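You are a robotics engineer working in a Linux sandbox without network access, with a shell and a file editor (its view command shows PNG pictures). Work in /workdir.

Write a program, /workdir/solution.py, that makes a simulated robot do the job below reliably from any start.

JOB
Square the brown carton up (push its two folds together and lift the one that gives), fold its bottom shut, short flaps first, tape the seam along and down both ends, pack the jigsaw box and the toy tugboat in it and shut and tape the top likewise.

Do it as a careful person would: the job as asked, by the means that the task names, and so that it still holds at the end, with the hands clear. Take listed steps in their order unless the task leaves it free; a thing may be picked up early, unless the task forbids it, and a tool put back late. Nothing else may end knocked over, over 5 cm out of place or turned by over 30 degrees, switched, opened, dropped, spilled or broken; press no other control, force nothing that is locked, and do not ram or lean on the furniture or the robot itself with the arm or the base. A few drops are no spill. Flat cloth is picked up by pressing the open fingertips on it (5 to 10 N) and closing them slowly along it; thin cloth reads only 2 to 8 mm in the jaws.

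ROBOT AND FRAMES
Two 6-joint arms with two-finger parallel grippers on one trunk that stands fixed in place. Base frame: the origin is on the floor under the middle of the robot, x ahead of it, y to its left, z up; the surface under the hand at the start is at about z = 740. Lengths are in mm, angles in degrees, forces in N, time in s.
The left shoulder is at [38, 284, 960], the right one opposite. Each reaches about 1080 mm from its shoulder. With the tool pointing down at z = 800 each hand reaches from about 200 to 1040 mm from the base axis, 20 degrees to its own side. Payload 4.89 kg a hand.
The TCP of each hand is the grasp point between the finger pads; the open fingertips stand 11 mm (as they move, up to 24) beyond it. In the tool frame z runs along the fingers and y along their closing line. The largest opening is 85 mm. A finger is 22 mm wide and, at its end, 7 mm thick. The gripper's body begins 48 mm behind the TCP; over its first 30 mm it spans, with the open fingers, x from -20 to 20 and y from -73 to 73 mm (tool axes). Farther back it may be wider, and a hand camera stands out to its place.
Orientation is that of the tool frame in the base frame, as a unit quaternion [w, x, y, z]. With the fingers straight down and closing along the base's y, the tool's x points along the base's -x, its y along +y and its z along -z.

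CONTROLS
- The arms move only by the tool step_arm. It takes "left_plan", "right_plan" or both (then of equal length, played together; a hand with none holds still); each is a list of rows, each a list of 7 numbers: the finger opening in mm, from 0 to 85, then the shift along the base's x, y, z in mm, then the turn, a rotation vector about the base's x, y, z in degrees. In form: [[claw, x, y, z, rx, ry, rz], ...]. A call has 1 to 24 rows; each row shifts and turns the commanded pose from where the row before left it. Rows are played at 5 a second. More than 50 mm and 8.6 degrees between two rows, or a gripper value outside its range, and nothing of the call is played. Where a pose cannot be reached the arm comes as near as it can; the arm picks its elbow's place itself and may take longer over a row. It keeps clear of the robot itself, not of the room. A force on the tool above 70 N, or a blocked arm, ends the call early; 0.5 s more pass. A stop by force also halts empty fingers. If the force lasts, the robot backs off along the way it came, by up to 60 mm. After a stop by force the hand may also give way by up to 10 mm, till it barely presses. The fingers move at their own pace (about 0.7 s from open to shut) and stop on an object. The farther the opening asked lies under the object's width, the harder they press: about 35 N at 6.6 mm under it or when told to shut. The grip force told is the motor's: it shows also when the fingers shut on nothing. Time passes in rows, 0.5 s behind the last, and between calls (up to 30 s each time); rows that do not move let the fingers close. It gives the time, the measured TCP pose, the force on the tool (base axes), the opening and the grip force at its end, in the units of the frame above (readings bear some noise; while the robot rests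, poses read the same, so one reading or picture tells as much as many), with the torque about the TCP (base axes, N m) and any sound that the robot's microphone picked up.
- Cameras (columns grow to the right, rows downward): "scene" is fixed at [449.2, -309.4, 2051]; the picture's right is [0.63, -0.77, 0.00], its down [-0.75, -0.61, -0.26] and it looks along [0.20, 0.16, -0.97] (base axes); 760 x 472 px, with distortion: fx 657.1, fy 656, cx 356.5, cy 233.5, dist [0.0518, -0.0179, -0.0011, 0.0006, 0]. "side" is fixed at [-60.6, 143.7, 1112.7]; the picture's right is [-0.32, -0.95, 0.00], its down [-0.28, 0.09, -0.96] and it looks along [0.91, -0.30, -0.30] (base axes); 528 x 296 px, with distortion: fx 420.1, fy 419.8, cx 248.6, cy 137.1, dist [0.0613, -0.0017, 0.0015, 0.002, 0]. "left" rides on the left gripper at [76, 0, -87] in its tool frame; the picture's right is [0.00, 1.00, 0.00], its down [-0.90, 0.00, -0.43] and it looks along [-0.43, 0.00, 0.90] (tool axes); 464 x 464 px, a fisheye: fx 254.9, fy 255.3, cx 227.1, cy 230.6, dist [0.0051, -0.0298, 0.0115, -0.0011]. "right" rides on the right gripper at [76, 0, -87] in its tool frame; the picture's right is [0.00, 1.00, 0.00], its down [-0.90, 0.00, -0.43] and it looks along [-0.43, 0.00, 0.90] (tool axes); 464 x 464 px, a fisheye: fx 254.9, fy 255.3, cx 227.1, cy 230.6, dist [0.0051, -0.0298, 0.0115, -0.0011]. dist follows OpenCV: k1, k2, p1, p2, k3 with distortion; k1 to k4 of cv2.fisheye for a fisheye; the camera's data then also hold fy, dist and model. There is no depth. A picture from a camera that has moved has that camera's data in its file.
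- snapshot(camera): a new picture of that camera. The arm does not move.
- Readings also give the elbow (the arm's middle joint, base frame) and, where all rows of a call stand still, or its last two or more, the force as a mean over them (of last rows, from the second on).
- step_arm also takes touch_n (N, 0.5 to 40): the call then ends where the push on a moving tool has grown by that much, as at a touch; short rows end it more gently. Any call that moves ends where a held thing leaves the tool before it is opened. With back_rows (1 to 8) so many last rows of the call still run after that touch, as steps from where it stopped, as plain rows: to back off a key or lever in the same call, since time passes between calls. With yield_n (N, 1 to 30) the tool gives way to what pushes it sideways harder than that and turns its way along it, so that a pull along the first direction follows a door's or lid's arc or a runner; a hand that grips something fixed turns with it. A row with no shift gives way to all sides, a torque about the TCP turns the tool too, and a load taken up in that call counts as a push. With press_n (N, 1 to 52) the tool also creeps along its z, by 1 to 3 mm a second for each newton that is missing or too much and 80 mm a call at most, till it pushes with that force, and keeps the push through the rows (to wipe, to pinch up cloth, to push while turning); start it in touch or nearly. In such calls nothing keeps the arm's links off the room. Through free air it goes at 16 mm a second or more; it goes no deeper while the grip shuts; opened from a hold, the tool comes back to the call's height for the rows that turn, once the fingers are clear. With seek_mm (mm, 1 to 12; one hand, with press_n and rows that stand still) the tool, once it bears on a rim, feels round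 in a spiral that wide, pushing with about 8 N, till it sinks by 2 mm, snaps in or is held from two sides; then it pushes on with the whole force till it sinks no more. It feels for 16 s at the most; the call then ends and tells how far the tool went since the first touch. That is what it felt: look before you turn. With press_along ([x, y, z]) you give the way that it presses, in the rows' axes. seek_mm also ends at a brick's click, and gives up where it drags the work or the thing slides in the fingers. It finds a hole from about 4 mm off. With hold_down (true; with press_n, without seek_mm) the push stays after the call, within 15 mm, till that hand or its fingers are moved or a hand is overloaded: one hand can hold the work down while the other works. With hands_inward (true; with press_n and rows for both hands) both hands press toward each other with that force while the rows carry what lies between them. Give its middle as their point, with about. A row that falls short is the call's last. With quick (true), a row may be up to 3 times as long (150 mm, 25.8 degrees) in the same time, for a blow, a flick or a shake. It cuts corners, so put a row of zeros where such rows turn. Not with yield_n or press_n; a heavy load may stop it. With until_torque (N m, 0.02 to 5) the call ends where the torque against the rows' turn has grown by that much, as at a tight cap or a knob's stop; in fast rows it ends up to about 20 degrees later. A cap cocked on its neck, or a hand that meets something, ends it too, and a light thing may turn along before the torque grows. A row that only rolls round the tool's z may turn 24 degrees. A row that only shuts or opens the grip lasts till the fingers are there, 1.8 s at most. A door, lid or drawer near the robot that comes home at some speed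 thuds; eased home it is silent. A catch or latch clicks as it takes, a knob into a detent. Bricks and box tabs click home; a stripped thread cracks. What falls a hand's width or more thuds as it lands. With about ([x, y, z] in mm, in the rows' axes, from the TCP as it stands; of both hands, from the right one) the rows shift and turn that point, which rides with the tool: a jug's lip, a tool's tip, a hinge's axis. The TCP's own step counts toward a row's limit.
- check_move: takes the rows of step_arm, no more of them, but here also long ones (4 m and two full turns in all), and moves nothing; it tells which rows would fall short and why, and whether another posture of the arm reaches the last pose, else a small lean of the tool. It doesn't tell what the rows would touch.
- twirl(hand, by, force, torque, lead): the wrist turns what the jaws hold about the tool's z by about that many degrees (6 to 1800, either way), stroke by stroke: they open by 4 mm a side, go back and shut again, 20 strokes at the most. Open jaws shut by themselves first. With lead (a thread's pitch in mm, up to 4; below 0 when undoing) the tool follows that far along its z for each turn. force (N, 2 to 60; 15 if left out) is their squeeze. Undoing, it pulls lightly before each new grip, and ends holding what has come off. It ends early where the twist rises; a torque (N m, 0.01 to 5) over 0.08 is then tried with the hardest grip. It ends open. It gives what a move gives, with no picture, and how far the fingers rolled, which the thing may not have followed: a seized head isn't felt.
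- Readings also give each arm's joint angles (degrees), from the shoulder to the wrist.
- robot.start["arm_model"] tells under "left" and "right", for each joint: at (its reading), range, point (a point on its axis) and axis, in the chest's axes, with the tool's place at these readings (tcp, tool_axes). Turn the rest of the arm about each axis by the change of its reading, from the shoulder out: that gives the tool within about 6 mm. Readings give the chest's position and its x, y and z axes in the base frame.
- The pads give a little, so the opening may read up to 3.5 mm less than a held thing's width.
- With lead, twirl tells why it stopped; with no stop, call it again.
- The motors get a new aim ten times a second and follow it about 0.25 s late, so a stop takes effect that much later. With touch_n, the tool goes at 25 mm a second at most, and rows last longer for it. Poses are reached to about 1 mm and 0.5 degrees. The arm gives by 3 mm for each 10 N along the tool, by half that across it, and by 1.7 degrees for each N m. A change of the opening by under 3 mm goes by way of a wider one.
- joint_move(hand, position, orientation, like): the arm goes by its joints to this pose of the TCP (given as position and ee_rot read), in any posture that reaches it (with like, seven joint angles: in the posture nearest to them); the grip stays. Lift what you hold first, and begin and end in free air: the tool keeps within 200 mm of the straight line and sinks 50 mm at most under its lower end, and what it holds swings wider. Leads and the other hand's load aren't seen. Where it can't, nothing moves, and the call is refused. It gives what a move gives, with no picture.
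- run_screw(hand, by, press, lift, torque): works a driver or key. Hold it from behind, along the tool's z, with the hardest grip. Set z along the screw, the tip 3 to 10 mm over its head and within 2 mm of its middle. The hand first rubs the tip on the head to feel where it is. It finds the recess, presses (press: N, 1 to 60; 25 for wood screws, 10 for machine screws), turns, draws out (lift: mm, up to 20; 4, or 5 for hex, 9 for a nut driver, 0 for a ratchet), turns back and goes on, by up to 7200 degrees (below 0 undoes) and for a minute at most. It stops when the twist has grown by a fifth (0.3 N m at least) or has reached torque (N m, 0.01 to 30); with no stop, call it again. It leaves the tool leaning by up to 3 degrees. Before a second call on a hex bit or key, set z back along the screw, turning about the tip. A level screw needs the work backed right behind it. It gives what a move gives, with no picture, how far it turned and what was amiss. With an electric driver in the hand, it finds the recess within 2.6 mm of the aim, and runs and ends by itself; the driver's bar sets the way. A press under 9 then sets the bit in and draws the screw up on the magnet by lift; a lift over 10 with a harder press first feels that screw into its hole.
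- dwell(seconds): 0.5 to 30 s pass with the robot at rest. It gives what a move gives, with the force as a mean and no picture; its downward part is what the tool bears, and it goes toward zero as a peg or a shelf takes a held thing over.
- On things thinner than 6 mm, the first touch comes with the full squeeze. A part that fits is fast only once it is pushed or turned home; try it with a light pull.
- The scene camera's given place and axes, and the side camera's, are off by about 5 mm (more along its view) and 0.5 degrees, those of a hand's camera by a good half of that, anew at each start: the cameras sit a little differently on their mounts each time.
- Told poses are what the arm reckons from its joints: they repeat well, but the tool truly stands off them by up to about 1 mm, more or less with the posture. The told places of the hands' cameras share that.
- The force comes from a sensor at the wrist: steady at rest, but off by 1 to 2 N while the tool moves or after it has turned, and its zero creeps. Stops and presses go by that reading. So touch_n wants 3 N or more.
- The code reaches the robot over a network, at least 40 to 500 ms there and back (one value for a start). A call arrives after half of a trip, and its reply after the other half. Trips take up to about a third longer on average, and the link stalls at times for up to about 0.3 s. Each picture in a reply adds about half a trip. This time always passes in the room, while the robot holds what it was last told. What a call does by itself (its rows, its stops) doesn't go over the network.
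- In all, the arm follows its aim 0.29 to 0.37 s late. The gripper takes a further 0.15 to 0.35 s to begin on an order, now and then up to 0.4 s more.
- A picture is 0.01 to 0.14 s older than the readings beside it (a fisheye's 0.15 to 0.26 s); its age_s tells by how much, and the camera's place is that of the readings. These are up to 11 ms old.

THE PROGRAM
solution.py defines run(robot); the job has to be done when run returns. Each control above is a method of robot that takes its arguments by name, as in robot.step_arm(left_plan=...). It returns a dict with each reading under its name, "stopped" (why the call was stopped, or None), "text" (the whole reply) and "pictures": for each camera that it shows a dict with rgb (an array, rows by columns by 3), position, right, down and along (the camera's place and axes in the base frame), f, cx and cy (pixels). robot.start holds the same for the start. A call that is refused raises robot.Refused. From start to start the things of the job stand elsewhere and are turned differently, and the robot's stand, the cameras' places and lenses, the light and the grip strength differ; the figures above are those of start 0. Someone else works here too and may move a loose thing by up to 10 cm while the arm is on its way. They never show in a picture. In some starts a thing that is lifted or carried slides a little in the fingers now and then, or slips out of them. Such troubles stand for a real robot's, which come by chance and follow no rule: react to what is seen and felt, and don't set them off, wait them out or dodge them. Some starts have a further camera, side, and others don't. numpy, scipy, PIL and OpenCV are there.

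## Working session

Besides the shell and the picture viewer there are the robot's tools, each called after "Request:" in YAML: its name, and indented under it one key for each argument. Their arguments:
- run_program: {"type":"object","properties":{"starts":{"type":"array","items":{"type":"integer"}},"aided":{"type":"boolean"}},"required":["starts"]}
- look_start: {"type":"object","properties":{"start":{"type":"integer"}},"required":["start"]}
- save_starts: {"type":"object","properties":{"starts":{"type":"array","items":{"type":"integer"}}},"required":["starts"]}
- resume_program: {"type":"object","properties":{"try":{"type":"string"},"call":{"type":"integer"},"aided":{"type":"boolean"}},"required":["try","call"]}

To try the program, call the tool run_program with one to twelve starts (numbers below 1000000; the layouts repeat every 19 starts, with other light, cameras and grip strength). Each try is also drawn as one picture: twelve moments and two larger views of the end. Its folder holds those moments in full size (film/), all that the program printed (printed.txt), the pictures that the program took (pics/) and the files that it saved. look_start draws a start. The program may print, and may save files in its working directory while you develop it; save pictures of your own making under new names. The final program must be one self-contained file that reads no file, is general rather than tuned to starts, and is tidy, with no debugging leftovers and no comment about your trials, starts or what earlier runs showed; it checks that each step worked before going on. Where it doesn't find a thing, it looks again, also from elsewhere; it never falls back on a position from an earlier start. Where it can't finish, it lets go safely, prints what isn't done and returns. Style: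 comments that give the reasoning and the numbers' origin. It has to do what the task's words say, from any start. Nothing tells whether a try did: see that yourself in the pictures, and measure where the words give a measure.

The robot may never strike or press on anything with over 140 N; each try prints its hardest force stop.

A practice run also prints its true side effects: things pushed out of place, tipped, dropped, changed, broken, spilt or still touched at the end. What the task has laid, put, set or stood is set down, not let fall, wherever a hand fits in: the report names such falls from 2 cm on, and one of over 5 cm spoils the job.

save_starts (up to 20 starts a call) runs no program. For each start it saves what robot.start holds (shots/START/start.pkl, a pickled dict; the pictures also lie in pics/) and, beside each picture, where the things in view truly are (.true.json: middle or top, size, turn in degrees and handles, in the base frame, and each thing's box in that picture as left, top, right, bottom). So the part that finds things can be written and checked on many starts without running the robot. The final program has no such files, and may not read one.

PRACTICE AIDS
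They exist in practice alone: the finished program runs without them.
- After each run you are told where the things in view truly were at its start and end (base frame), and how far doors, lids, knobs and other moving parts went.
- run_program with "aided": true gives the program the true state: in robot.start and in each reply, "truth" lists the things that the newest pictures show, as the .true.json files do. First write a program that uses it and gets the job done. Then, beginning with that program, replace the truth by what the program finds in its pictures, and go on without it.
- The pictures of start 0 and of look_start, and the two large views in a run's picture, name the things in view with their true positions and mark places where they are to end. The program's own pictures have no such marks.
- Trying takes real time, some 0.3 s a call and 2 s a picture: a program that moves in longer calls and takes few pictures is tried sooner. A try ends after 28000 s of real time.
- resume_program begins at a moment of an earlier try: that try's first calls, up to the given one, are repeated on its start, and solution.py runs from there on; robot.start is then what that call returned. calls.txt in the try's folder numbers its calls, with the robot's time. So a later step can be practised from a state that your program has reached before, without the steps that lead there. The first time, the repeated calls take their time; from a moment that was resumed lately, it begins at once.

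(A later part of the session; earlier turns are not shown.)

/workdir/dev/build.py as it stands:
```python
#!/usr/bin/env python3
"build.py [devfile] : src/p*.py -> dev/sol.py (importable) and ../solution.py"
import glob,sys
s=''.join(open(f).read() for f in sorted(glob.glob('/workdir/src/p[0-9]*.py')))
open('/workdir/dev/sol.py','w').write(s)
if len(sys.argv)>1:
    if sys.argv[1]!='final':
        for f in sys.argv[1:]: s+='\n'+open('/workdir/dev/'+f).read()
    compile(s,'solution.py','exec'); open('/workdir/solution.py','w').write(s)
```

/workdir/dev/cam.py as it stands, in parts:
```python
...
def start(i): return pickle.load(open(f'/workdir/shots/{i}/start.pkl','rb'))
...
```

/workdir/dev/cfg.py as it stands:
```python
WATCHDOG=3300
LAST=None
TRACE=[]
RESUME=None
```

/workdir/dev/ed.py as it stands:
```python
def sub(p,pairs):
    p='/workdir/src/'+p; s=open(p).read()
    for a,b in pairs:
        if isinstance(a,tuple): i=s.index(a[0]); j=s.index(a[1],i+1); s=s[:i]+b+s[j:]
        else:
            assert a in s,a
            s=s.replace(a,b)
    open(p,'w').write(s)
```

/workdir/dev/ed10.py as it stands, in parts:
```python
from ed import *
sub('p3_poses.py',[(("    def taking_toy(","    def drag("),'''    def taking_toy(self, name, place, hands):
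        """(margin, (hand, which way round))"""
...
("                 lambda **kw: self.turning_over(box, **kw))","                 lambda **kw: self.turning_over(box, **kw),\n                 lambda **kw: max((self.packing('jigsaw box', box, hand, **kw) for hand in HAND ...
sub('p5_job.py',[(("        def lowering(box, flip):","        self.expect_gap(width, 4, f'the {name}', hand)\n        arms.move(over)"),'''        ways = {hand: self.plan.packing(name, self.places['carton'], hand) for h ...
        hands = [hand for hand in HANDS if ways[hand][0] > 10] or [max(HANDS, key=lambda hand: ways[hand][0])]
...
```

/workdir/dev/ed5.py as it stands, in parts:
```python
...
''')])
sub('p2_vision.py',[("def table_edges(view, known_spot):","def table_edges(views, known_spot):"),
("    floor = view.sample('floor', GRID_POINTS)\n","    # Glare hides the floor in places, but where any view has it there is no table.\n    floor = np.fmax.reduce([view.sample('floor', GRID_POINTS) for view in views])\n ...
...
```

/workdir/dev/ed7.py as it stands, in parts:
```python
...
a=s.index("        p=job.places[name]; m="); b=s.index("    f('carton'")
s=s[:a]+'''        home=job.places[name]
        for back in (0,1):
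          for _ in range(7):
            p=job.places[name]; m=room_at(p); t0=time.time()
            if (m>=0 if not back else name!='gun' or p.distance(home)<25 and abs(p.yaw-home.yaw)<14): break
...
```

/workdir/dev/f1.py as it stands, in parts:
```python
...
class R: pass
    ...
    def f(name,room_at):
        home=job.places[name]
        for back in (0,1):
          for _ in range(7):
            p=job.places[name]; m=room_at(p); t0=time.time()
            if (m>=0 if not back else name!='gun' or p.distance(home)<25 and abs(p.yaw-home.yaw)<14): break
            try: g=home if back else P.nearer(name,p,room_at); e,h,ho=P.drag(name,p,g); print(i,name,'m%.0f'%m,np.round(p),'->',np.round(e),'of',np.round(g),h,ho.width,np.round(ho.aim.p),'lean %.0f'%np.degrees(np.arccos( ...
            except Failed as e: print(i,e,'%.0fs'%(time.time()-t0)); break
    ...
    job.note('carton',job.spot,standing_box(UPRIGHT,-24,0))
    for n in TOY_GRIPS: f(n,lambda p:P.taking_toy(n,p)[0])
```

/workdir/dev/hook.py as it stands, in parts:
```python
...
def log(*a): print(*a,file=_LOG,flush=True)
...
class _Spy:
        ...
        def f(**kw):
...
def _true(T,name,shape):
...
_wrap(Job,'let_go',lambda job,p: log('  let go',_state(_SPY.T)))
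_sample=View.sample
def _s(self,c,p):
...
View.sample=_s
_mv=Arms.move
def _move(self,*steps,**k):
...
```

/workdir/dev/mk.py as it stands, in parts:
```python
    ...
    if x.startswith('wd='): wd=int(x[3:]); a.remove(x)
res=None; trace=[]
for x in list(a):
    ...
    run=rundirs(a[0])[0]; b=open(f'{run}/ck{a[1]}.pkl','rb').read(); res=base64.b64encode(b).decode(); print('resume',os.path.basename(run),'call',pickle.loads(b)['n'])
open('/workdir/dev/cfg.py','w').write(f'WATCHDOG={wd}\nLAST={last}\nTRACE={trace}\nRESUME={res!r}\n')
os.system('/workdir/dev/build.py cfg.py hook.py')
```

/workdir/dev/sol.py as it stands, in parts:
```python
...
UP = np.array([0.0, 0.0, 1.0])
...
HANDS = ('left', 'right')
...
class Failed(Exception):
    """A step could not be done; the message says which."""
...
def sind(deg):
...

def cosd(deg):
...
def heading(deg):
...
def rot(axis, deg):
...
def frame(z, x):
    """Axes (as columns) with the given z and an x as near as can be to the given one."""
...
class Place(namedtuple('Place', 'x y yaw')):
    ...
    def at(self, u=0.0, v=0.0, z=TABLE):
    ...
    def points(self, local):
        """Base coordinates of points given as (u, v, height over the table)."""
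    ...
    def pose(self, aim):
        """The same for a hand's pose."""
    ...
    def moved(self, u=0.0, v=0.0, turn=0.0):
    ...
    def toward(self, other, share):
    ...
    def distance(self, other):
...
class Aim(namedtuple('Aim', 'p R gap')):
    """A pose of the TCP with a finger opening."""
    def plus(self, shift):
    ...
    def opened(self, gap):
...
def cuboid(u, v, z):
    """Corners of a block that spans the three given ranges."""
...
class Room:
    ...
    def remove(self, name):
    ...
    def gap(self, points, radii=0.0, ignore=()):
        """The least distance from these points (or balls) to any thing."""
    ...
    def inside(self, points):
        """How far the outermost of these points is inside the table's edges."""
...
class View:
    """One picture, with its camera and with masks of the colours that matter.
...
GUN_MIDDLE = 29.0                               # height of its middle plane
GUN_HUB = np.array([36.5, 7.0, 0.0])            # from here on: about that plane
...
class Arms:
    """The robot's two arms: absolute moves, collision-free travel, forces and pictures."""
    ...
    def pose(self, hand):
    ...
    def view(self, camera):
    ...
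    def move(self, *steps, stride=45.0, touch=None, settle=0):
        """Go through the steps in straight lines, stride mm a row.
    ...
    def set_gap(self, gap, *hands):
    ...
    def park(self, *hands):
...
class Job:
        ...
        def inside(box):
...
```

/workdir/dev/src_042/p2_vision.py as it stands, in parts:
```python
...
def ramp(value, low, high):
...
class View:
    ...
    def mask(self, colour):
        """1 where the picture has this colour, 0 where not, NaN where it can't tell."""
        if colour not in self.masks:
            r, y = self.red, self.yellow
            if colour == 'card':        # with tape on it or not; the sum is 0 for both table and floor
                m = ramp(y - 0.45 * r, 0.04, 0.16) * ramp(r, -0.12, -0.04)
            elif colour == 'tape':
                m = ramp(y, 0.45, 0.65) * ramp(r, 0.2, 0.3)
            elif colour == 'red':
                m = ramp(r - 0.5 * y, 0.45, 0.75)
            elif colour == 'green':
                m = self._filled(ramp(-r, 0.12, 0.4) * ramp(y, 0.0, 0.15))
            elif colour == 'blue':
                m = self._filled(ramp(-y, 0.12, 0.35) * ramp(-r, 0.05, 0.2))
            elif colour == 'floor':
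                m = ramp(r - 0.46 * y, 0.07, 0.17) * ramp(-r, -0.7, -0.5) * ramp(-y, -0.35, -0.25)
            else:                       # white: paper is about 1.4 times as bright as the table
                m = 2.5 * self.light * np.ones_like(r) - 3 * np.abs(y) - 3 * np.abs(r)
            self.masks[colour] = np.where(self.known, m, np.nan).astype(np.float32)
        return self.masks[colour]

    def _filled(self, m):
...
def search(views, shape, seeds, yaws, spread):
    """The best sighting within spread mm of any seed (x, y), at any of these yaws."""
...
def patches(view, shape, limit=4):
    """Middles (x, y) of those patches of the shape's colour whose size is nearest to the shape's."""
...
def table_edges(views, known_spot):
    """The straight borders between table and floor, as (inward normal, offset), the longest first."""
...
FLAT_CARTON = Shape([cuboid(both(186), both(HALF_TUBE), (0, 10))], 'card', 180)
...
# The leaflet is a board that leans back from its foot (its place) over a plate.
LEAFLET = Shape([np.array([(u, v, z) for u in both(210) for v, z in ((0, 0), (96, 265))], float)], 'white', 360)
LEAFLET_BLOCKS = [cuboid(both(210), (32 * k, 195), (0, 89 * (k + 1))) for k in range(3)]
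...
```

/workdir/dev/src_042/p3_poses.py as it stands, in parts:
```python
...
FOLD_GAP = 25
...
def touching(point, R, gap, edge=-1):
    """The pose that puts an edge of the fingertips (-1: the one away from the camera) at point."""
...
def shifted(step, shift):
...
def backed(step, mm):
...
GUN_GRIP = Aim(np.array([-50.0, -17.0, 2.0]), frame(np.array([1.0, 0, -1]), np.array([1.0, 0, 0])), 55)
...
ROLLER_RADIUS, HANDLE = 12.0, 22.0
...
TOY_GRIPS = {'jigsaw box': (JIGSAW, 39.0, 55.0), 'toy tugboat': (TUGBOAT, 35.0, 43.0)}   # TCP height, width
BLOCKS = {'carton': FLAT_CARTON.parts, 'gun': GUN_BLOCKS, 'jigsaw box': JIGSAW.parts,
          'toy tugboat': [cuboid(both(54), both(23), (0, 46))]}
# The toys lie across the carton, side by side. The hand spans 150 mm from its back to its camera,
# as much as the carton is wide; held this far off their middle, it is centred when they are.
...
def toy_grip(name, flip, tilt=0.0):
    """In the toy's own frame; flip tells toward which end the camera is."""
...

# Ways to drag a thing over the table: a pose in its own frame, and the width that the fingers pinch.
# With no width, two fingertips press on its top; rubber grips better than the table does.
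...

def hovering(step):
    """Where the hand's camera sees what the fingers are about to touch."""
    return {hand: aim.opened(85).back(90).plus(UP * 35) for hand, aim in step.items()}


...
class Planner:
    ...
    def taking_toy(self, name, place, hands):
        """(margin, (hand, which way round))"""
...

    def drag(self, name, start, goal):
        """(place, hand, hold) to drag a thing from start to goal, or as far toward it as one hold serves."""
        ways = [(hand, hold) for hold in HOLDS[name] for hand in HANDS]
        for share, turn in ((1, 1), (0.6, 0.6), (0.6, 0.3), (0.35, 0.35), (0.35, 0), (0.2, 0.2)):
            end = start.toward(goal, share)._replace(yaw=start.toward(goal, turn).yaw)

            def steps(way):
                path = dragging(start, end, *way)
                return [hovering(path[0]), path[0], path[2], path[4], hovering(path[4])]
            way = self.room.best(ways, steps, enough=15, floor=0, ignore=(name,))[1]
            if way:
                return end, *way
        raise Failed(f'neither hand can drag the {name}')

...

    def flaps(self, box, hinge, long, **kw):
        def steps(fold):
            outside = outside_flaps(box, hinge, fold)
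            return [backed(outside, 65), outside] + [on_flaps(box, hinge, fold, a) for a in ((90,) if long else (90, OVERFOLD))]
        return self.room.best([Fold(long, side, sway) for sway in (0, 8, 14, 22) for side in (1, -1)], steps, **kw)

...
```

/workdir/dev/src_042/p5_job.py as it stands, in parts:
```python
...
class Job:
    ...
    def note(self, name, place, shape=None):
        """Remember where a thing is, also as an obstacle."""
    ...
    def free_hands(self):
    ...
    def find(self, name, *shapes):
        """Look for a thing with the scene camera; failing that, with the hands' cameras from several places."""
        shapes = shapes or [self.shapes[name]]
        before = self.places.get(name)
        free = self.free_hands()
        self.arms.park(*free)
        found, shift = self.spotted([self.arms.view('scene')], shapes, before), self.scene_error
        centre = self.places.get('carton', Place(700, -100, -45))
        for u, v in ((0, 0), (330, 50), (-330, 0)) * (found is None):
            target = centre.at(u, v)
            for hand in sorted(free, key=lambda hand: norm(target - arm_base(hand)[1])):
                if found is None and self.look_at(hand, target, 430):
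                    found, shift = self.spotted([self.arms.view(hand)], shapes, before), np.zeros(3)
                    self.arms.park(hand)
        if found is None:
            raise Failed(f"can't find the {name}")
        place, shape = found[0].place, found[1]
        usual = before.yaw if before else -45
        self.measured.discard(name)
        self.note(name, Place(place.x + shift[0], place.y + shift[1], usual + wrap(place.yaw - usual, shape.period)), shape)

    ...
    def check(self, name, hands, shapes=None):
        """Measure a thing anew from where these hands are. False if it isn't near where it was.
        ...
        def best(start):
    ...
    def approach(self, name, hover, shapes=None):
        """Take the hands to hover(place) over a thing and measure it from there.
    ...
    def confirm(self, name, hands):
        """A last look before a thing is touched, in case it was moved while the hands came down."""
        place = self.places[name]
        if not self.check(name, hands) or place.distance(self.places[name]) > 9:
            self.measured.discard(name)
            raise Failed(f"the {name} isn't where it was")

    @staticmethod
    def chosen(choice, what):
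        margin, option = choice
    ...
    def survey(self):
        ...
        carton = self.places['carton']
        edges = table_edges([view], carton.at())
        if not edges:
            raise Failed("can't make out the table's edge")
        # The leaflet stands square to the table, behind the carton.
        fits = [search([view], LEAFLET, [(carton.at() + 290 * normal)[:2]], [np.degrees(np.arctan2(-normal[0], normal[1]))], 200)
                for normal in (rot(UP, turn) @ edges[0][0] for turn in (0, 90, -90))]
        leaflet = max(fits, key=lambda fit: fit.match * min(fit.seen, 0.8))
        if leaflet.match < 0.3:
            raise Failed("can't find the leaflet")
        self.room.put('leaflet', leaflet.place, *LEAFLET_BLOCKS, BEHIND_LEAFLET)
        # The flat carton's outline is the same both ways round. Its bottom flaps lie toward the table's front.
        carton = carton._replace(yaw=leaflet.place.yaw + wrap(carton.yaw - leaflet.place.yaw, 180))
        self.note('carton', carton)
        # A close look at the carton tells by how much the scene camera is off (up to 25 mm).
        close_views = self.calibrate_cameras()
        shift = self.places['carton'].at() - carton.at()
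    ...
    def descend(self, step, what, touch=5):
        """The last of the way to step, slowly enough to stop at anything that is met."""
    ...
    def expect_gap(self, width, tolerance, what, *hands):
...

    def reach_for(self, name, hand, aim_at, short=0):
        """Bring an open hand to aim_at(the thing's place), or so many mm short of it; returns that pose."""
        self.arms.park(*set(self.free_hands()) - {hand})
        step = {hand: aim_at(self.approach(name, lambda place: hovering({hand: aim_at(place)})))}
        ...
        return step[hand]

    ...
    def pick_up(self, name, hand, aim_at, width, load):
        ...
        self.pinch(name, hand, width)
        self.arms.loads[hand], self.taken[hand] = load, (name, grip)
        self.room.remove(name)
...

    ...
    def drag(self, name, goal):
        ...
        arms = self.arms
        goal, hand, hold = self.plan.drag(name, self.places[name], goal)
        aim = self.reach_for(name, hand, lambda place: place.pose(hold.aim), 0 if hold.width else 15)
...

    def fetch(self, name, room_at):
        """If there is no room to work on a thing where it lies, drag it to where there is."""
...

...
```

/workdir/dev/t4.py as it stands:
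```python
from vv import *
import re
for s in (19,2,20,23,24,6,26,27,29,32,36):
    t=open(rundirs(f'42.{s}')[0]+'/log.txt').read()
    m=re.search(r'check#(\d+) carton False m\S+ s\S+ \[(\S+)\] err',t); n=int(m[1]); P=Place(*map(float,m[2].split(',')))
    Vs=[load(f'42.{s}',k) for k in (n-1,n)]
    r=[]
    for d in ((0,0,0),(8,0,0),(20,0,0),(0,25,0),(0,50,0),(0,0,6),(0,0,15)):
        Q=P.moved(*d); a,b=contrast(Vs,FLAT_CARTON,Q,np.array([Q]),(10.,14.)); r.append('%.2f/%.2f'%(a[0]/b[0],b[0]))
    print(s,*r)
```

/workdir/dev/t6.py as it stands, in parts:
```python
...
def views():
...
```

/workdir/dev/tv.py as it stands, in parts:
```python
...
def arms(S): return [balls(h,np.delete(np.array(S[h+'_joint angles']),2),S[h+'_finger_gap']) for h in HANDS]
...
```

View /workdir/pics/a.png

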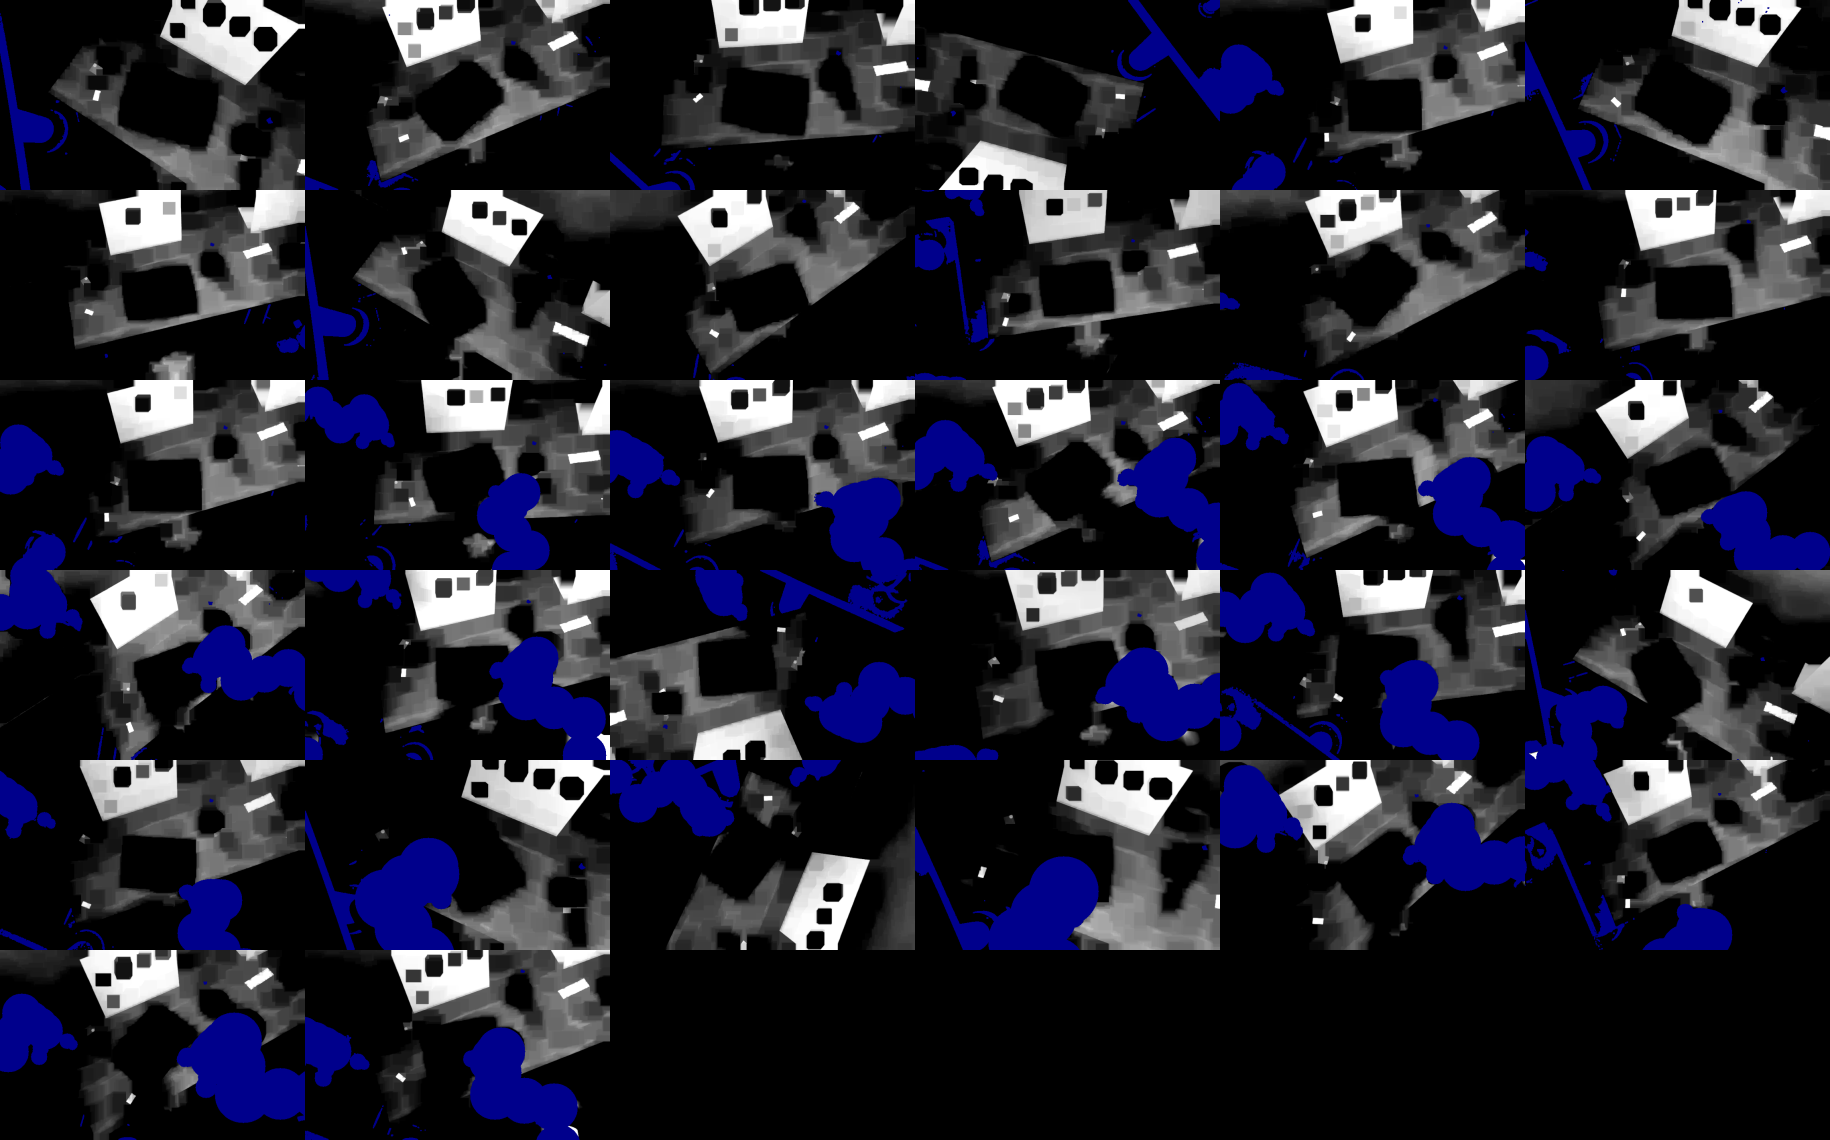

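```bash
cd /workdir/dev; cat > e.py <<'E'
from ed import sub
sub('p2_vision.py',[
("""            else:                       # white: paper is about 1.4 times as bright as the table
                m = 2.5 * self.light * np.ones_like(r) - 3 * np.abs(y) - 3 * np.abs(r)
""","""            else:                       # white: paper is about 1.4 times as bright as the table
                tint = np.abs(y) + np.abs(r)
                m = self.light - np.median(self.light[self.known & (tint < 0.06)]) - 1.2 * tint
                m = cv2.morphologyEx(ramp(m, 0.08, 0.45), cv2.MORPH_CLOSE, np.ones((31, 31), np.uint8))  # over its print
"""),
("((0, 0), (96, 265))","((0, 0), (135, 265))")])
E
python3 e.py; ./build.py; cat > t7.py <<'E'
from t6 import *
for d,V in views():
    C=search([V],FLAT_CARTON,patches(V,FLAT_CARTON),np.arange(0,180,12),70).place
    E=table_edges([V],C.at())
    fits = [search([V], LEAFLET, [(C.at() + 290 * normal)[:2]], [np.degrees(np.arctan2(-normal[0], normal[1]))], 200) for normal in (rot(UP, turn) @ E[0][0] for turn in (0, 90, -90))]
    fits.sort(key=lambda f:-f.match*min(f.seen,.8))
    print(d,np.round(fits[0].place),*['%.2f/%.2f'%(f.match,f.seen) for f in fits],flush=True)
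E
timeout 500 python3 t7.py
```

```text
037_start2 [919.  -0. -49.] 0.63/0.72 0.07/0.79 0.07/1.00
037_start3 [966. -14. -49.] 0.52/0.76 0.08/0.81 0.04/1.00
038_start1 [962.  -1. -48.] 0.49/0.73 0.10/0.66 0.04/1.00
038_start2 [919.  -0. -49.] 0.62/0.72 0.07/0.79 0.07/1.00
038_start3 [966. -14. -49.] 0.52/0.76 0.08/0.81 0.04/1.00
038_start6 [890.  99. -48.] 0.59/0.72 0.08/0.83 0.06/0.77
039_start2 [919.  -1. -49.] 0.63/0.72 0.08/0.78 0.07/1.00
039_start3 [966. -15. -48.] 0.51/0.76 0.08/0.83 0.04/1.00
040_start2 [919.  -1. -49.] 0.63/0.72 0.08/0.78 0.07/1.00
040_start3 [966. -15. -48.] 0.51/0.76 0.08/0.83 0.04/1.00
041_start2 [919.  -1. -49.] 0.63/0.72 0.08/0.78 0.07/1.00
041_start3 [966. -15. -48.] 0.51/0.76 0.08/0.83 0.04/1.00
041_start6 [890.  99. -48.] 0.58/0.72 0.08/0.83 0.06/0.77
041_start9 [861.  92. -49.] 0.67/0.60 0.05/1.00 0.04/1.00
042_start19 [980.  -6. -48.] 0.47/0.76 0.07/0.99 0.06/0.76
042_start2 [919.  -1. -49.] 0.63/0.72 0.08/0.78 0.07/1.00
042_start20 [972.   0. -48.] 0.67/0.60 0.06/1.00 0.07/0.58
042_start23 [1014.   92.  -47.] 0.57/0.59 0.05/0.82 0.04/0.98
042_start24 [870. 138. -48.] 0.46/0.86 0.08/0.80 0.06/0.93
042_start26 [911.  39. -48.] 0.50/0.67 0.10/1.00 0.06/1.00
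042_start27 [1134. -261.  -95.] 0.51/0.96 0.07/0.96 0.06/1.00
042_start29 [1033.   55.  -47.] 0.51/0.85 0.09/0.57 0.02/1.00
042_start32 [927.  55. -49.] 0.53/0.80 0.07/0.89 0.08/0.50
042_start35 [764. 333.  -3.] 0.49/0.76 0.08/1.00 0.05/1.00
042_start36 [878.  86. -50.] 0.48/0.74 0.10/0.81 0.05/1.00
042_start6 [890.  99. -48.] 0.58/0.72 0.08/0.83 0.06/0.76
042_start24 [870. 138. -48.] 0.46/0.86 0.09/0.78 0.06/0.93
s0 [960. -11. -48.] 0.62/0.67 0.08/0.94 0.05/0.81
s1 [962.  -0. -48.] 0.46/0.73 0.13/0.49 0.02/0.84
s2 [919.  -1. -49.] 0.60/0.72 0.12/0.49 0.04/0.85
s3 [967. -14. -49.] 0.53/0.76 0.13/0.50 0.04/0.84
s4 [1017.   95.  -50.] 0.50/0.83 0.08/0.68 0.06/0.91
s5 [864. 139. -49.] 0.53/0.84 0.17/0.41 0.06/1.00
s6 [890.  99. -48.] 0.59/0.72 0.08/0.63 0.03/1.00
s7 [918.  35. -48.] 0.45/0.60 0.10/0.48 0.03/0.73
s8 [1105. -264.  -94.] 0.53/0.64 0.11/0.35 0.05/0.36
s9 [861.  92. -50.] 0.63/0.60 0.07/0.73 0.03/0.86
s10 [1021.   53.  -47.] 0.52/0.91 0.10/0.64 0.02/1.00
s11 [956. -55. -49.] 0.43/0.70 0.07/0.85 0.03/0.93
s12 [920.  -7. -48.] 0.47/0.70 0.09/1.00 0.06/0.55
s13 [921.  49. -48.] 0.47/0.86 0.06/0.65 0.00/0.63
s14 [881. 133. -49.] 0.49/0.70 0.09/0.79 0.06/0.56
s15 [914. 100. -48.] 0.47/0.73 0.14/0.41 0.05/0.78
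s16 [774. 325.  -4.] 0.43/0.77 0.05/1.00 0.05/0.95
s17 [894. 101. -51.] 0.48/0.70 0.15/0.41 0.07/0.56
s18 [981.  53. -48.] 0.56/0.69 0.11/0.69 0.06/0.59
```

```bash
cd /workdir/dev; cat > e.py <<'E'
from ed import sub
sub('p3_poses.py',[
(("# Ways to drag a thing over the table:","def hovering(step):"),
'''# Ways to drag a thing over the table: a step in its own frame, and the width that the fingers pinch.
# With no width, the fingertips press on its top; rubber grips better than the table does.
Hold = namedtuple('Hold', 'step width')


def pressing_on(point, gap, lean, out, edge):
    """Leaning toward out, with the camera on the upper side (edge -1) or on the lower one."""
    return touching(point, frame(-UP * cosd(lean) - out * sind(lean), out * edge), gap, edge)


def either_hand(aims, width=None):
    return [Hold({hand: aim}, width) for aim in aims for hand in HANDS]


def presses(point, gap, leans, ahead=0):
    """With one hand, leaning any way, so many mm from the point toward that side."""
    return either_hand([pressing_on(point + out * ahead, gap, lean, out, edge)
                        for edge in (-1, 1) for lean in leans for out in map(heading, range(0, 360, 10))])


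def toy_pinches(name):
    return either_hand([toy_grip(name, flip, tilt).plus(UP * -8) for tilt in (30, -30, 45, 58) for flip in (1, -1)],
                       TOY_GRIPS[name][2] - 1)


# The flat carton rests on its corners, so it takes two hands, far apart, to turn it.
HOLDS = {'carton': [Hold({hand: pressing_on(np.array([u, v, 0]) * side + UP * 10, FOLD_GAP, lean,
                                            heading(toward - 30 * side), edge)
                          for hand, side in zip(HANDS, (1, -1))}, None)
                    for lean, edge in product((15, 30, 45), (-1, 1)) for toward in range(0, 360, 20)
                    for u, v in ((-130, 0), (-110, 90), (-110, -90), (0, 110), (0, -110), (110, 90), (110, -90), (130, 0))],
         'gun': either_hand([Aim(np.array([u, GUN_GRIP.p[1], GUN_MIDDLE + 3]), rot(heading(90), -10) @ GUN_GRIP.R, 55)
                             for u in (-100, -130, -148)], HANDLE) + presses(GUN_HUB + UP * 2 * GUN_MIDDLE, 34, (55,), 17),
         'jigsaw box': toy_pinches('jigsaw box') + presses(UP * 40, 30, (30, 45, 60)),
         'toy tugboat': toy_pinches('toy tugboat')}


def holding(place, hold):
    return {hand: place.pose(aim) for hand, aim in hold.step.items()}


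def dragging(start, goal, hold):
    return [holding(start.toward(goal, k), hold) for k in np.linspace(0, 1, 5)]


'''),
(('''        """(place, hand, hold) to drag''','''        raise Failed(f'neither hand can drag'''),
'''        """(place, hold) to drag a thing from start to goal, or as far toward it as one hold serves."""
        for share, turn in ((1, 1), (0.6, 0.6), (0.6, 0.3), (0.35, 0.35), (0.35, 0), (0.2, 0.2)):
            end = start.toward(goal, share)._replace(yaw=start.toward(goal, turn).yaw)

            def steps(hold):
                path = dragging(start, end, hold)
                return [hovering(path[0]), path[0], path[2], path[4], hovering(path[4])]
            hold = self.room.best(HOLDS[name], steps, enough=15, floor=0, ignore=(name,))[1]
            if hold:
                return end, hold
'''),
("neither hand can drag the {name}","there is no way to drag the {name}")])
sub('p5_job.py',[
(('''        """A last look before a thing is touched''','''            self.measured.discard(name)
            raise Failed(f"the {name} isn't where'''),
'''        """A last look before a thing is touched, in case it was moved while the hands came down.

        The fingers hide most of its outline by now; what shows has to be right to about a centimetre.
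        """
        views, place = [self.arms.view(hand) for hand in hands], self.places[name]
        score, seen = contrast(views, self.shapes[name], place, np.array([place]), (7.0, 10.0))
        if score[0] < 0.5 * seen[0] - 0.02:
'''),
("if leaflet.match < 0.3:","if leaflet.match < 0.25:"),
(('''    def reach_for(self''','''        self.arms.loads[hand], self.taken[hand] = load'''),
'''    def reach_for(self, name, step_at, short=0):
        """Bring open hands to step_at(the thing's place), or so many mm short of it; returns that step."""
        hands = list(step_at(self.places[name]))
        self.arms.park(*set(self.free_hands()) - set(hands))
        step = step_at(self.approach(name, lambda place: hovering(step_at(place))))
        near = shifted(step, UP * short)
        self.arms.move(backed(near, 50))
        self.descend(near, f'the {name}', 4)
        self.confirm(name, hands)
        return step

    def pinch(self, name, hand, width):
        self.arms.set_gap(0, hand)
        self.expect_gap(width, 4, f'the {name}', hand)

    def pick_up(self, name, hand, aim_at, width, load):
        grip = self.reach_for(name, lambda place: {hand: aim_at(place)})[hand]
        self.pinch(name, hand, width)
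'''),
(('''        goal, hand, hold = self.plan.drag''','''    def fetch(self'''),
'''        goal, hold = self.plan.drag(name, self.places[name], goal)
        step = self.reach_for(name, lambda place: holding(place, hold), 0 if hold.width else 15)
        press = dict.fromkeys(step, 0)
        for hand, aim in step.items():
            if hold.width:
                self.pinch(name, hand, hold.width)
            elif arms.move({hand: aim.plus(UP * -12)}, touch=4, stride=4):
                press[hand] = arms.aims[hand].p[2] - aim.p[2] - 3       # about 9 N more
            else:
                raise Failed(f"didn't feel the {name} under the fingers")
        self.homes.setdefault(name, self.places[name])
        path = dragging(self.places[name], goal, hold)
        arms.move(*[{hand: aim.plus(UP * press[hand]).opened(arms.aims[hand].gap) for hand, aim in stage.items()}
                    for stage in path], stride=8, settle=2)
        self.note(name, goal)
        self.measured.discard(name)
        clear = shifted(path[-1], UP * (0 if hold.width else 15))
        arms.move(clear, stride=10)
        arms.move(backed(clear, 50), hovering(path[-1]), settle=1)
        if not self.check(name, step):
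            self.find(name)

''')])
E
python3 e.py; python3 - <<'E'
import re
s=open('/workdir/dev/hook.py').read()
s=s.replace("_sample=View.sample","""_contrast=contrast
def contrast(*a):
    r=_contrast(*a)
    if sys._getframe(1).f_code.co_name=='confirm': log(f'  confirm#{_SPY.n} {r[0][0]/max(r[1][0],.001):.2f}/{r[1][0]:.2f}')
    return r
_sample=View.sample""")
open('/workdir/dev/hook.py','w').write(s)
s=open('/workdir/dev/f1.py').read()
s=s.replace("e,h,ho=P.drag","e,ho=P.drag").replace("h,ho.width,np.round(ho.aim.p),'lean %.0f'%np.degrees(np.arccos(-ho.aim.R[2,2]))","ho.width,[(h,np.round(a.p).tolist(),round(np.degrees(np.arccos(-a.R[2,2])))) for h,a in ho.step.items()]").replace("P.taking_toy(n,p)","P.taking_toy(n,p,HANDS)")
open('/workdir/dev/f1.py','w').write(s)
E
./build.py; (timeout 200 python3 f1.py 0 8 16 > o1.txt 2>&1 &); timeout 200 python3 f1.py 5 13 17 10; sleep 3; cat o1.txt; sed -i 's/(10.,14.)/(7.,10.)/' t4.py; python3 t4.py
```

```text
5 carton m-1 [619. -20. -64.] -> [646. -30. -64.] of [646. -30. -64.] None [('left', [-134.0, 2.0, 34.0], 15), ('right', [126.0, -2.0, 34.0], 15)] 0s
5 spot [600. -30. -10.] 34
13 carton m-2 [ 654. -126.  -63.] -> [ 690. -152.  -63.] of [ 690. -152.  -63.] None [('left', [-134.0, 2.0, 34.0], 15), ('right', [126.0, -2.0, 34.0], 15)] 0s
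13 spot [ 680. -117.  -20.] 34
17 carton m-5 [664. -15. -27.] -> [681. -69. -67.] of [681. -69. -67.] None [('left', [-134.0, 2.0, 34.0], 15), ('right', [126.0, -2.0, 34.0], 15)] 1s
17 spot [660. -69. -10.] 33
10 spot [ 660. -101.  -20.] 34
10 gun m-1000 [1174. -300.   44.] -> [1118. -298.   34.] of [1118. -298.   34.] 22.0 [('right', [-148.0, -17.0, 32.0], 55)] 0s
10 gun m28 [1118. -298.   34.] -> [1174. -300.   44.] of [1174. -300.   44.] 22.0 [('right', [-148.0, -17.0, 32.0], 55)] 0s
0 carton m-1000 [ 767. -160.  -32.] -> [ 750. -149.  -52.] of [ 750. -149.  -52.] None [('left', [-114.0, 92.0, 34.0], 15), ('right', [106.0, -92.0, 34.0], 15)] 0s
0 spot [ 680. -114.  -20.] 35
8 carton m-1000 [ 821. -250.  -98.] -> [ 787. -205.  -98.] of [ 787. -205.  -98.] None [('left', [-114.0, -88.0, 34.0], 15), ('right', [106.0, 88.0, 34.0], 15)] 0s
8 spot [ 740. -170.  -15.] 5
8 jigsaw box m-1000 [991.  71. -72.] -> [877.  34. -52.] of [877.  34. -52.] None [('left', [-2.0, -0.0, 64.0], 30)] 0s
16 carton m-1000 [751.  37.  -6.] -> [729.  19. -46.] of [729.  19. -46.] None [('left', [-4.0, 112.0, 34.0], 15), ('right', [-4.0, -112.0, 34.0], 15)] 0s
16 spot [640. -16. -30.] 33
16 gun m-1000 [1104.   79.  112.] -> [1048.   56.   94.] of [1011.   41.   52.] None [('left', [46.0, 34.0, 79.0], 55)] 1s
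16 gun m-1000 [1048.   56.   94.] -> [1024.   54.   82.] of [1008.   53.   54.] None [('left', [41.0, 35.0, 79.0], 55)] 0s
16 gun m-1000 [1024.   54.   82.] -> [1011.   44.   70.] of [1002.   37.   62.] None [('left', [36.0, 35.0, 79.0], 55)] 0s
16 gun m-1000 [1011.   44.   70.] -> [985.  32.  70.] of [985.  32.  70.] 22.0 [('right', [-100.0, -17.0, 32.0], 55)] 0s
16 gun m22 [985.  32.  70.] -> [1056.   60.   83.] of [1104.   79.  112.] None [('left', [36.0, 35.0, 79.0], 55)] 0s
16 gun m-1000 [1056.   60.   83.] -> [1085.   71.  100.] of [1104.   79.  112.] None [('left', [41.0, 35.0, 79.0], 55)] 0s
19 0.76/0.23 0.57/0.25 0.15/0.27 0.47/0.21 0.41/0.25 0.61/0.22 0.10/0.23
2 1.00/0.16 0.78/0.16 0.19/0.26 0.51/0.18 0.41/0.19 0.64/0.19 -0.01/0.18
20 0.88/0.18 0.61/0.22 0.18/0.24 0.51/0.19 0.38/0.23 0.62/0.20 0.13/0.20
23 0.90/0.15 0.59/0.21 0.18/0.24 0.50/0.18 0.31/0.21 0.59/0.21 0.04/0.20
24 0.88/0.17 0.60/0.21 0.20/0.23 0.52/0.20 0.37/0.21 0.57/0.20 0.13/0.18
6 0.91/0.16 0.60/0.21 0.23/0.22 0.51/0.18 0.30/0.20 0.61/0.21 0.04/0.19
26 0.93/0.13 0.69/0.20 0.18/0.22 0.47/0.17 0.28/0.18 0.62/0.18 0.07/0.17
27 0.94/0.22 0.63/0.24 0.22/0.23 0.63/0.24 0.49/0.24 0.63/0.23 0.12/0.20
29 0.85/0.18 0.61/0.22 0.24/0.23 0.44/0.22 0.37/0.21 0.46/0.22 0.08/0.22
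32 0.73/0.17 0.55/0.21 0.24/0.25 0.43/0.18 0.24/0.20 0.48/0.20 0.08/0.17
36 0.77/0.17 0.57/0.22 0.17/0.25 0.48/0.18 0.30/0.21 0.64/0.19 0.14/0.18
```

```bash
cd /workdir/dev; cat > e.py <<'E'
from ed import sub
sub('p3_poses.py',[
(('''    def drag(self, name, start, goal):''','''    def flaps(self'''),
'''    def slides_freely(self, name, start, goal):
        """Whether a thing stays clear of the others on its way, with its middle part on the table."""
        def room(share):
            place = start.toward(goal, share)
            return min(self.room.gap(place.points(FOOTPRINTS[name]), ignore=(name,)) - 12,
                       self.room.inside(place.points(FOOTPRINTS[name] * 0.65)))
        return room(1) > min(0, room(0) + 5) and all(room(k) >= min(0, room(0)) for k in (0.25, 0.5, 0.75))

    def drag(self, name, start, goal):
        """(place, hold) to drag a thing from start to goal, or as far toward it as one hold serves.

        One hand that merely presses can't turn a thing, so turns are made first, while other holds reach.
        """
        shares = ((1, 1), (0.6, 1), (0.3, 1), (0, 1), (0.6, 0.6), (0, 0.6), (0.3, 0.3), (1, 0), (0.6, 0), (0.35, 0), (0.2, 0))
        for share, turn in shares:
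            end = start.toward(goal, share)._replace(yaw=start.toward(goal, turn).yaw)
            turning = abs(end.yaw - start.yaw) > 4

            def steps(hold):
                path = dragging(start, end, hold)
                return [hovering(path[0]), path[0], path[2], path[4], hovering(path[4])]
            if (turning or end.distance(start) > 8) and self.slides_freely(name, start, end):
                holds = [hold for hold in HOLDS[name] if hold.width or len(hold.step) == 2 or not turning]
                hold = self.room.best(holds, steps, enough=15, floor=0, ignore=(name,))[1]
                if hold:
                    return end, hold
        raise Failed(f'there is no way to drag the {name}')

    def nearer(self, name, start, room_at):
        """The least move of a thing that gives room to work on it: room_at(place) tells how much."""
        moves = sorted(product(range(-200, 201, 20), range(-200, 201, 20), (0, -10, 10, -20, 20, -40, 40, -60, 60)),
                       key=lambda move: np.hypot(move[0], move[1]) + 2 * abs(move[2]))
        for wanted, move in product((20, 5), moves):
            goal = start.moved(*move)
            if self.slides_freely(name, start, goal) and room_at(goal) > wanted:
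                return goal
        raise Failed(f"the {name} can't be brought within reach")

'''),
('''# The toys lie across the carton''','''FOOTPRINTS = {name: np.vstack([cuboid(*np.linspace(block.min(0), block.max(0), 7).T[:2], (10,)) for block in blocks])
              for name, blocks in BLOCKS.items()}
# The toys lie across the carton''')])
E
python3 e.py; ./build.py; (timeout 200 python3 f1.py 0 8 17 > o1.txt 2>&1 &); timeout 200 python3 f1.py 16 13 10; sleep 3; cat o1.txt
```

```text
16 carton m-1000 [751.  37.  -6.] -> [729.  19. -46.] of [729.  19. -46.] None [('left', [-4.0, 112.0, 34.0], 15), ('right', [-4.0, -112.0, 34.0], 15)] 0s
16 spot [640. -16. -30.] 33
16 gun m-1000 [1104.   79.  112.] -> [1048.   56.  112.] of [1011.   41.   52.] None [('left', [51.0, 31.0, 79.0], 55)] 2s
16 gun m-1000 [1048.   56.  112.] -> [1011.   41.  112.] of [1011.   41.   52.] None [('left', [55.0, 29.0, 79.0], 55)] 1s
16 there is no way to drag the gun 1s
16 gun m-1000 [1011.   41.  112.] -> [1067.   64.  112.] of [1104.   79.  112.] None [('left', [55.0, 29.0, 79.0], 55)] 0s
16 gun m-1000 [1067.   64.  112.] -> [1104.   79.  112.] of [1104.   79.  112.] None [('left', [51.0, 31.0, 79.0], 55)] 0s
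13 carton m-2 [ 654. -126.  -63.] -> [ 690. -152.  -63.] of [ 690. -152.  -63.] None [('left', [-134.0, 2.0, 34.0], 15), ('right', [126.0, -2.0, 34.0], 15)] 0s
13 spot [ 680. -117.  -20.] 34
10 spot [ 660. -101.  -20.] 34
10 gun m-1000 [1174. -300.   44.] -> [1118. -298.   34.] of [1118. -298.   34.] 22.0 [('right', [-148.0, -17.0, 32.0], 55)] 0s
10 gun m28 [1118. -298.   34.] -> [1174. -300.   44.] of [1174. -300.   44.] 22.0 [('right', [-148.0, -17.0, 32.0], 55)] 0s
0 carton m-1000 [ 767. -160.  -32.] -> [ 750. -149.  -52.] of [ 750. -149.  -52.] None [('left', [-114.0, 92.0, 34.0], 15), ('right', [106.0, -92.0, 34.0], 15)] 0s
0 spot [ 680. -114.  -20.] 35
8 carton m-1000 [ 821. -250.  -98.] -> [ 787. -205.  -98.] of [ 787. -205.  -98.] None [('left', [-114.0, -88.0, 34.0], 15), ('right', [106.0, 88.0, 34.0], 15)] 0s
8 spot [ 740. -170.  -15.] 5
8 jigsaw box m-1000 [991.  71. -72.] -> [877.  34. -52.] of [877.  34. -52.] 54.0 [('left', [-17.0, 0.0, 31.0], 30)] 1s
17 carton m-5 [664. -15. -27.] -> [681. -69. -67.] of [681. -69. -67.] None [('left', [-134.0, 2.0, 34.0], 15), ('right', [126.0, -2.0, 34.0], 15)] 0s
```

```bash
cd /workdir/dev; python3 - <<'E'
s=open('hook.py').read()
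s=s.replace("_mv=Arms.move","""if LENIENT:
    def _soft(name):
        f=getattr(Job,name)
        def g(self,*a):
            try: return f(self,*a)
            except Failed as e: log('  SOFT',name,e)
        setattr(Job,name,g)
    _soft('check_tape')
    _gih=Job.gun_in_hand; Job.gun_in_hand=lambda self:np.nan_to_num(_gih(self),posinf=0)*0
    _inc=Job.in_carton; Job.in_carton=lambda self,n,h:_inc(self,n,h) or n not in self.room.blocks
    _cf=Job.confirm
    def _c(self,name,hands):
        try: _cf(self,name,hands)
        except Failed as e:
            t=_true(_SPY.T,name,self.shapes[name]); log('  SOFT confirm',name,t and round(t.distance(self.places[name])))
            if t and t.distance(self.places[name])>15 and name!='carton': raise
    Job.confirm=_c
_mv=Arms.move""")
open('hook.py','w').write(s)
s=open('mk.py').read()
s=s.replace("res=None; trace=[]","res=None; trace=[]; soft='soft' in a\nif soft: a.remove('soft')").replace("f'WATCHDOG","f'LENIENT={soft}\\nWATCHDOG")
open('mk.py','w').write(s)
E
(timeout 250 python3 mock.py 0 8 > o1.txt 2>&1 &); timeout 250 python3 mock.py 10 17 2>&1 | tail; sleep 5; tail o1.txt; ./mk.py soft wd=2700
```

```text
  File "/workdir/dev/sol.py", line 1624, in square
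    self.confirm('carton', HANDS)
    ~~~~~~~~~~~~^^^^^^^^^^^^^^^^^
  File "/workdir/dev/sol.py", line 1453, in confirm
    score, seen = contrast(views, self.shapes[name], place, np.array([place]), (7.0, 10.0))
                  ~~~~~~~~^^^^^^^^^^^^^^^^^^^^^^^^^^^^^^^^^^^^^^^^^^^^^^^^^^^^^^^^^^^^^^^^^
  File "/workdir/dev/sol.py", line 455, in contrast
    points, normals = outline(shape, place, view.eye)
                                            ^^^^^^^^
AttributeError: 'V' object has no attribute 'eye'
  File "/workdir/dev/sol.py", line 1551, in reach_for
    self.confirm(name, hands)
    ~~~~~~~~~~~~^^^^^^^^^^^^^
  File "/workdir/dev/sol.py", line 1453, in confirm
    score, seen = contrast(views, self.shapes[name], place, np.array([place]), (7.0, 10.0))
                  ~~~~~~~~^^^^^^^^^^^^^^^^^^^^^^^^^^^^^^^^^^^^^^^^^^^^^^^^^^^^^^^^^^^^^^^^^
  File "/workdir/dev/sol.py", line 455, in contrast
    points, normals = outline(shape, place, view.eye)
                                            ^^^^^^^^
AttributeError: 'V' object has no attribute 'eye'
```

```bash
cd /workdir/dev; grep -n "Job\.\|def " mock.py | head -30; sed -i '0,/^Job\./s//Job.confirm=lambda *a:None\nJob./' mock.py; ./build.py; (timeout 250 python3 mock.py 0 8 > o1.txt 2>&1 &); timeout 250 python3 mock.py 10 17 2>&1 | tail -5; sleep 5; tail -5 o1.txt; ./mk.py soft wd=2700
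```

```text
7:    def __init__(s,i): s.start=dict(cam.start(i)); s.r=dict(s.start); s.r['text']=''; s.r['stopped']=None; s.rows=0; s.job=None; s.worst=(1e3,'')
8:    def dwell(s,seconds): s.rows+=seconds*5; return dict(s.r)
9:    def step_arm(s,touch_n=None,**pl):
23:def where(): return '<'.join(f.name for f in traceback.extract_stack()[::-1] if f.filename.endswith('sol.py') and f.name not in('_call','move','nudge','attempt','work','<lambda>'))
26:def move(s,*steps,touch=None,**k):
34:def force(s,h):
38:def press(s,*stops,**k): s.go(*stops); return True
40:def check(s,name,hands,shapes=None):
45:Job.check=check
46:def pinch(s,name,hand,width): s.arms.robot.width=width; s.arms.set_gap(0,hand)
47:Job.pinch=pinch; Job.expect_gap=lambda *a:None; Job.gun_in_hand=lambda s:np.zeros(3); Job.in_carton=lambda s,n,h:n not in s.room.blocks
49:    def sample(s,c,p): return np.ones(p.shape[:2])
layout 10: The carton is packed and taped.
   sim 1134 s, cpu 6 s (8, 'tape')
layout 17: The carton is packed and taped.
   sim 1035 s, cpu 11 s (8, 'tape')
layout 0: The carton is packed and taped.
   sim 1070 s, cpu 7 s (8, 'tape')
layout 8: The carton is packed and taped.
   sim 1101 s, cpu 11 s (5, 'fold_short_flaps')
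```

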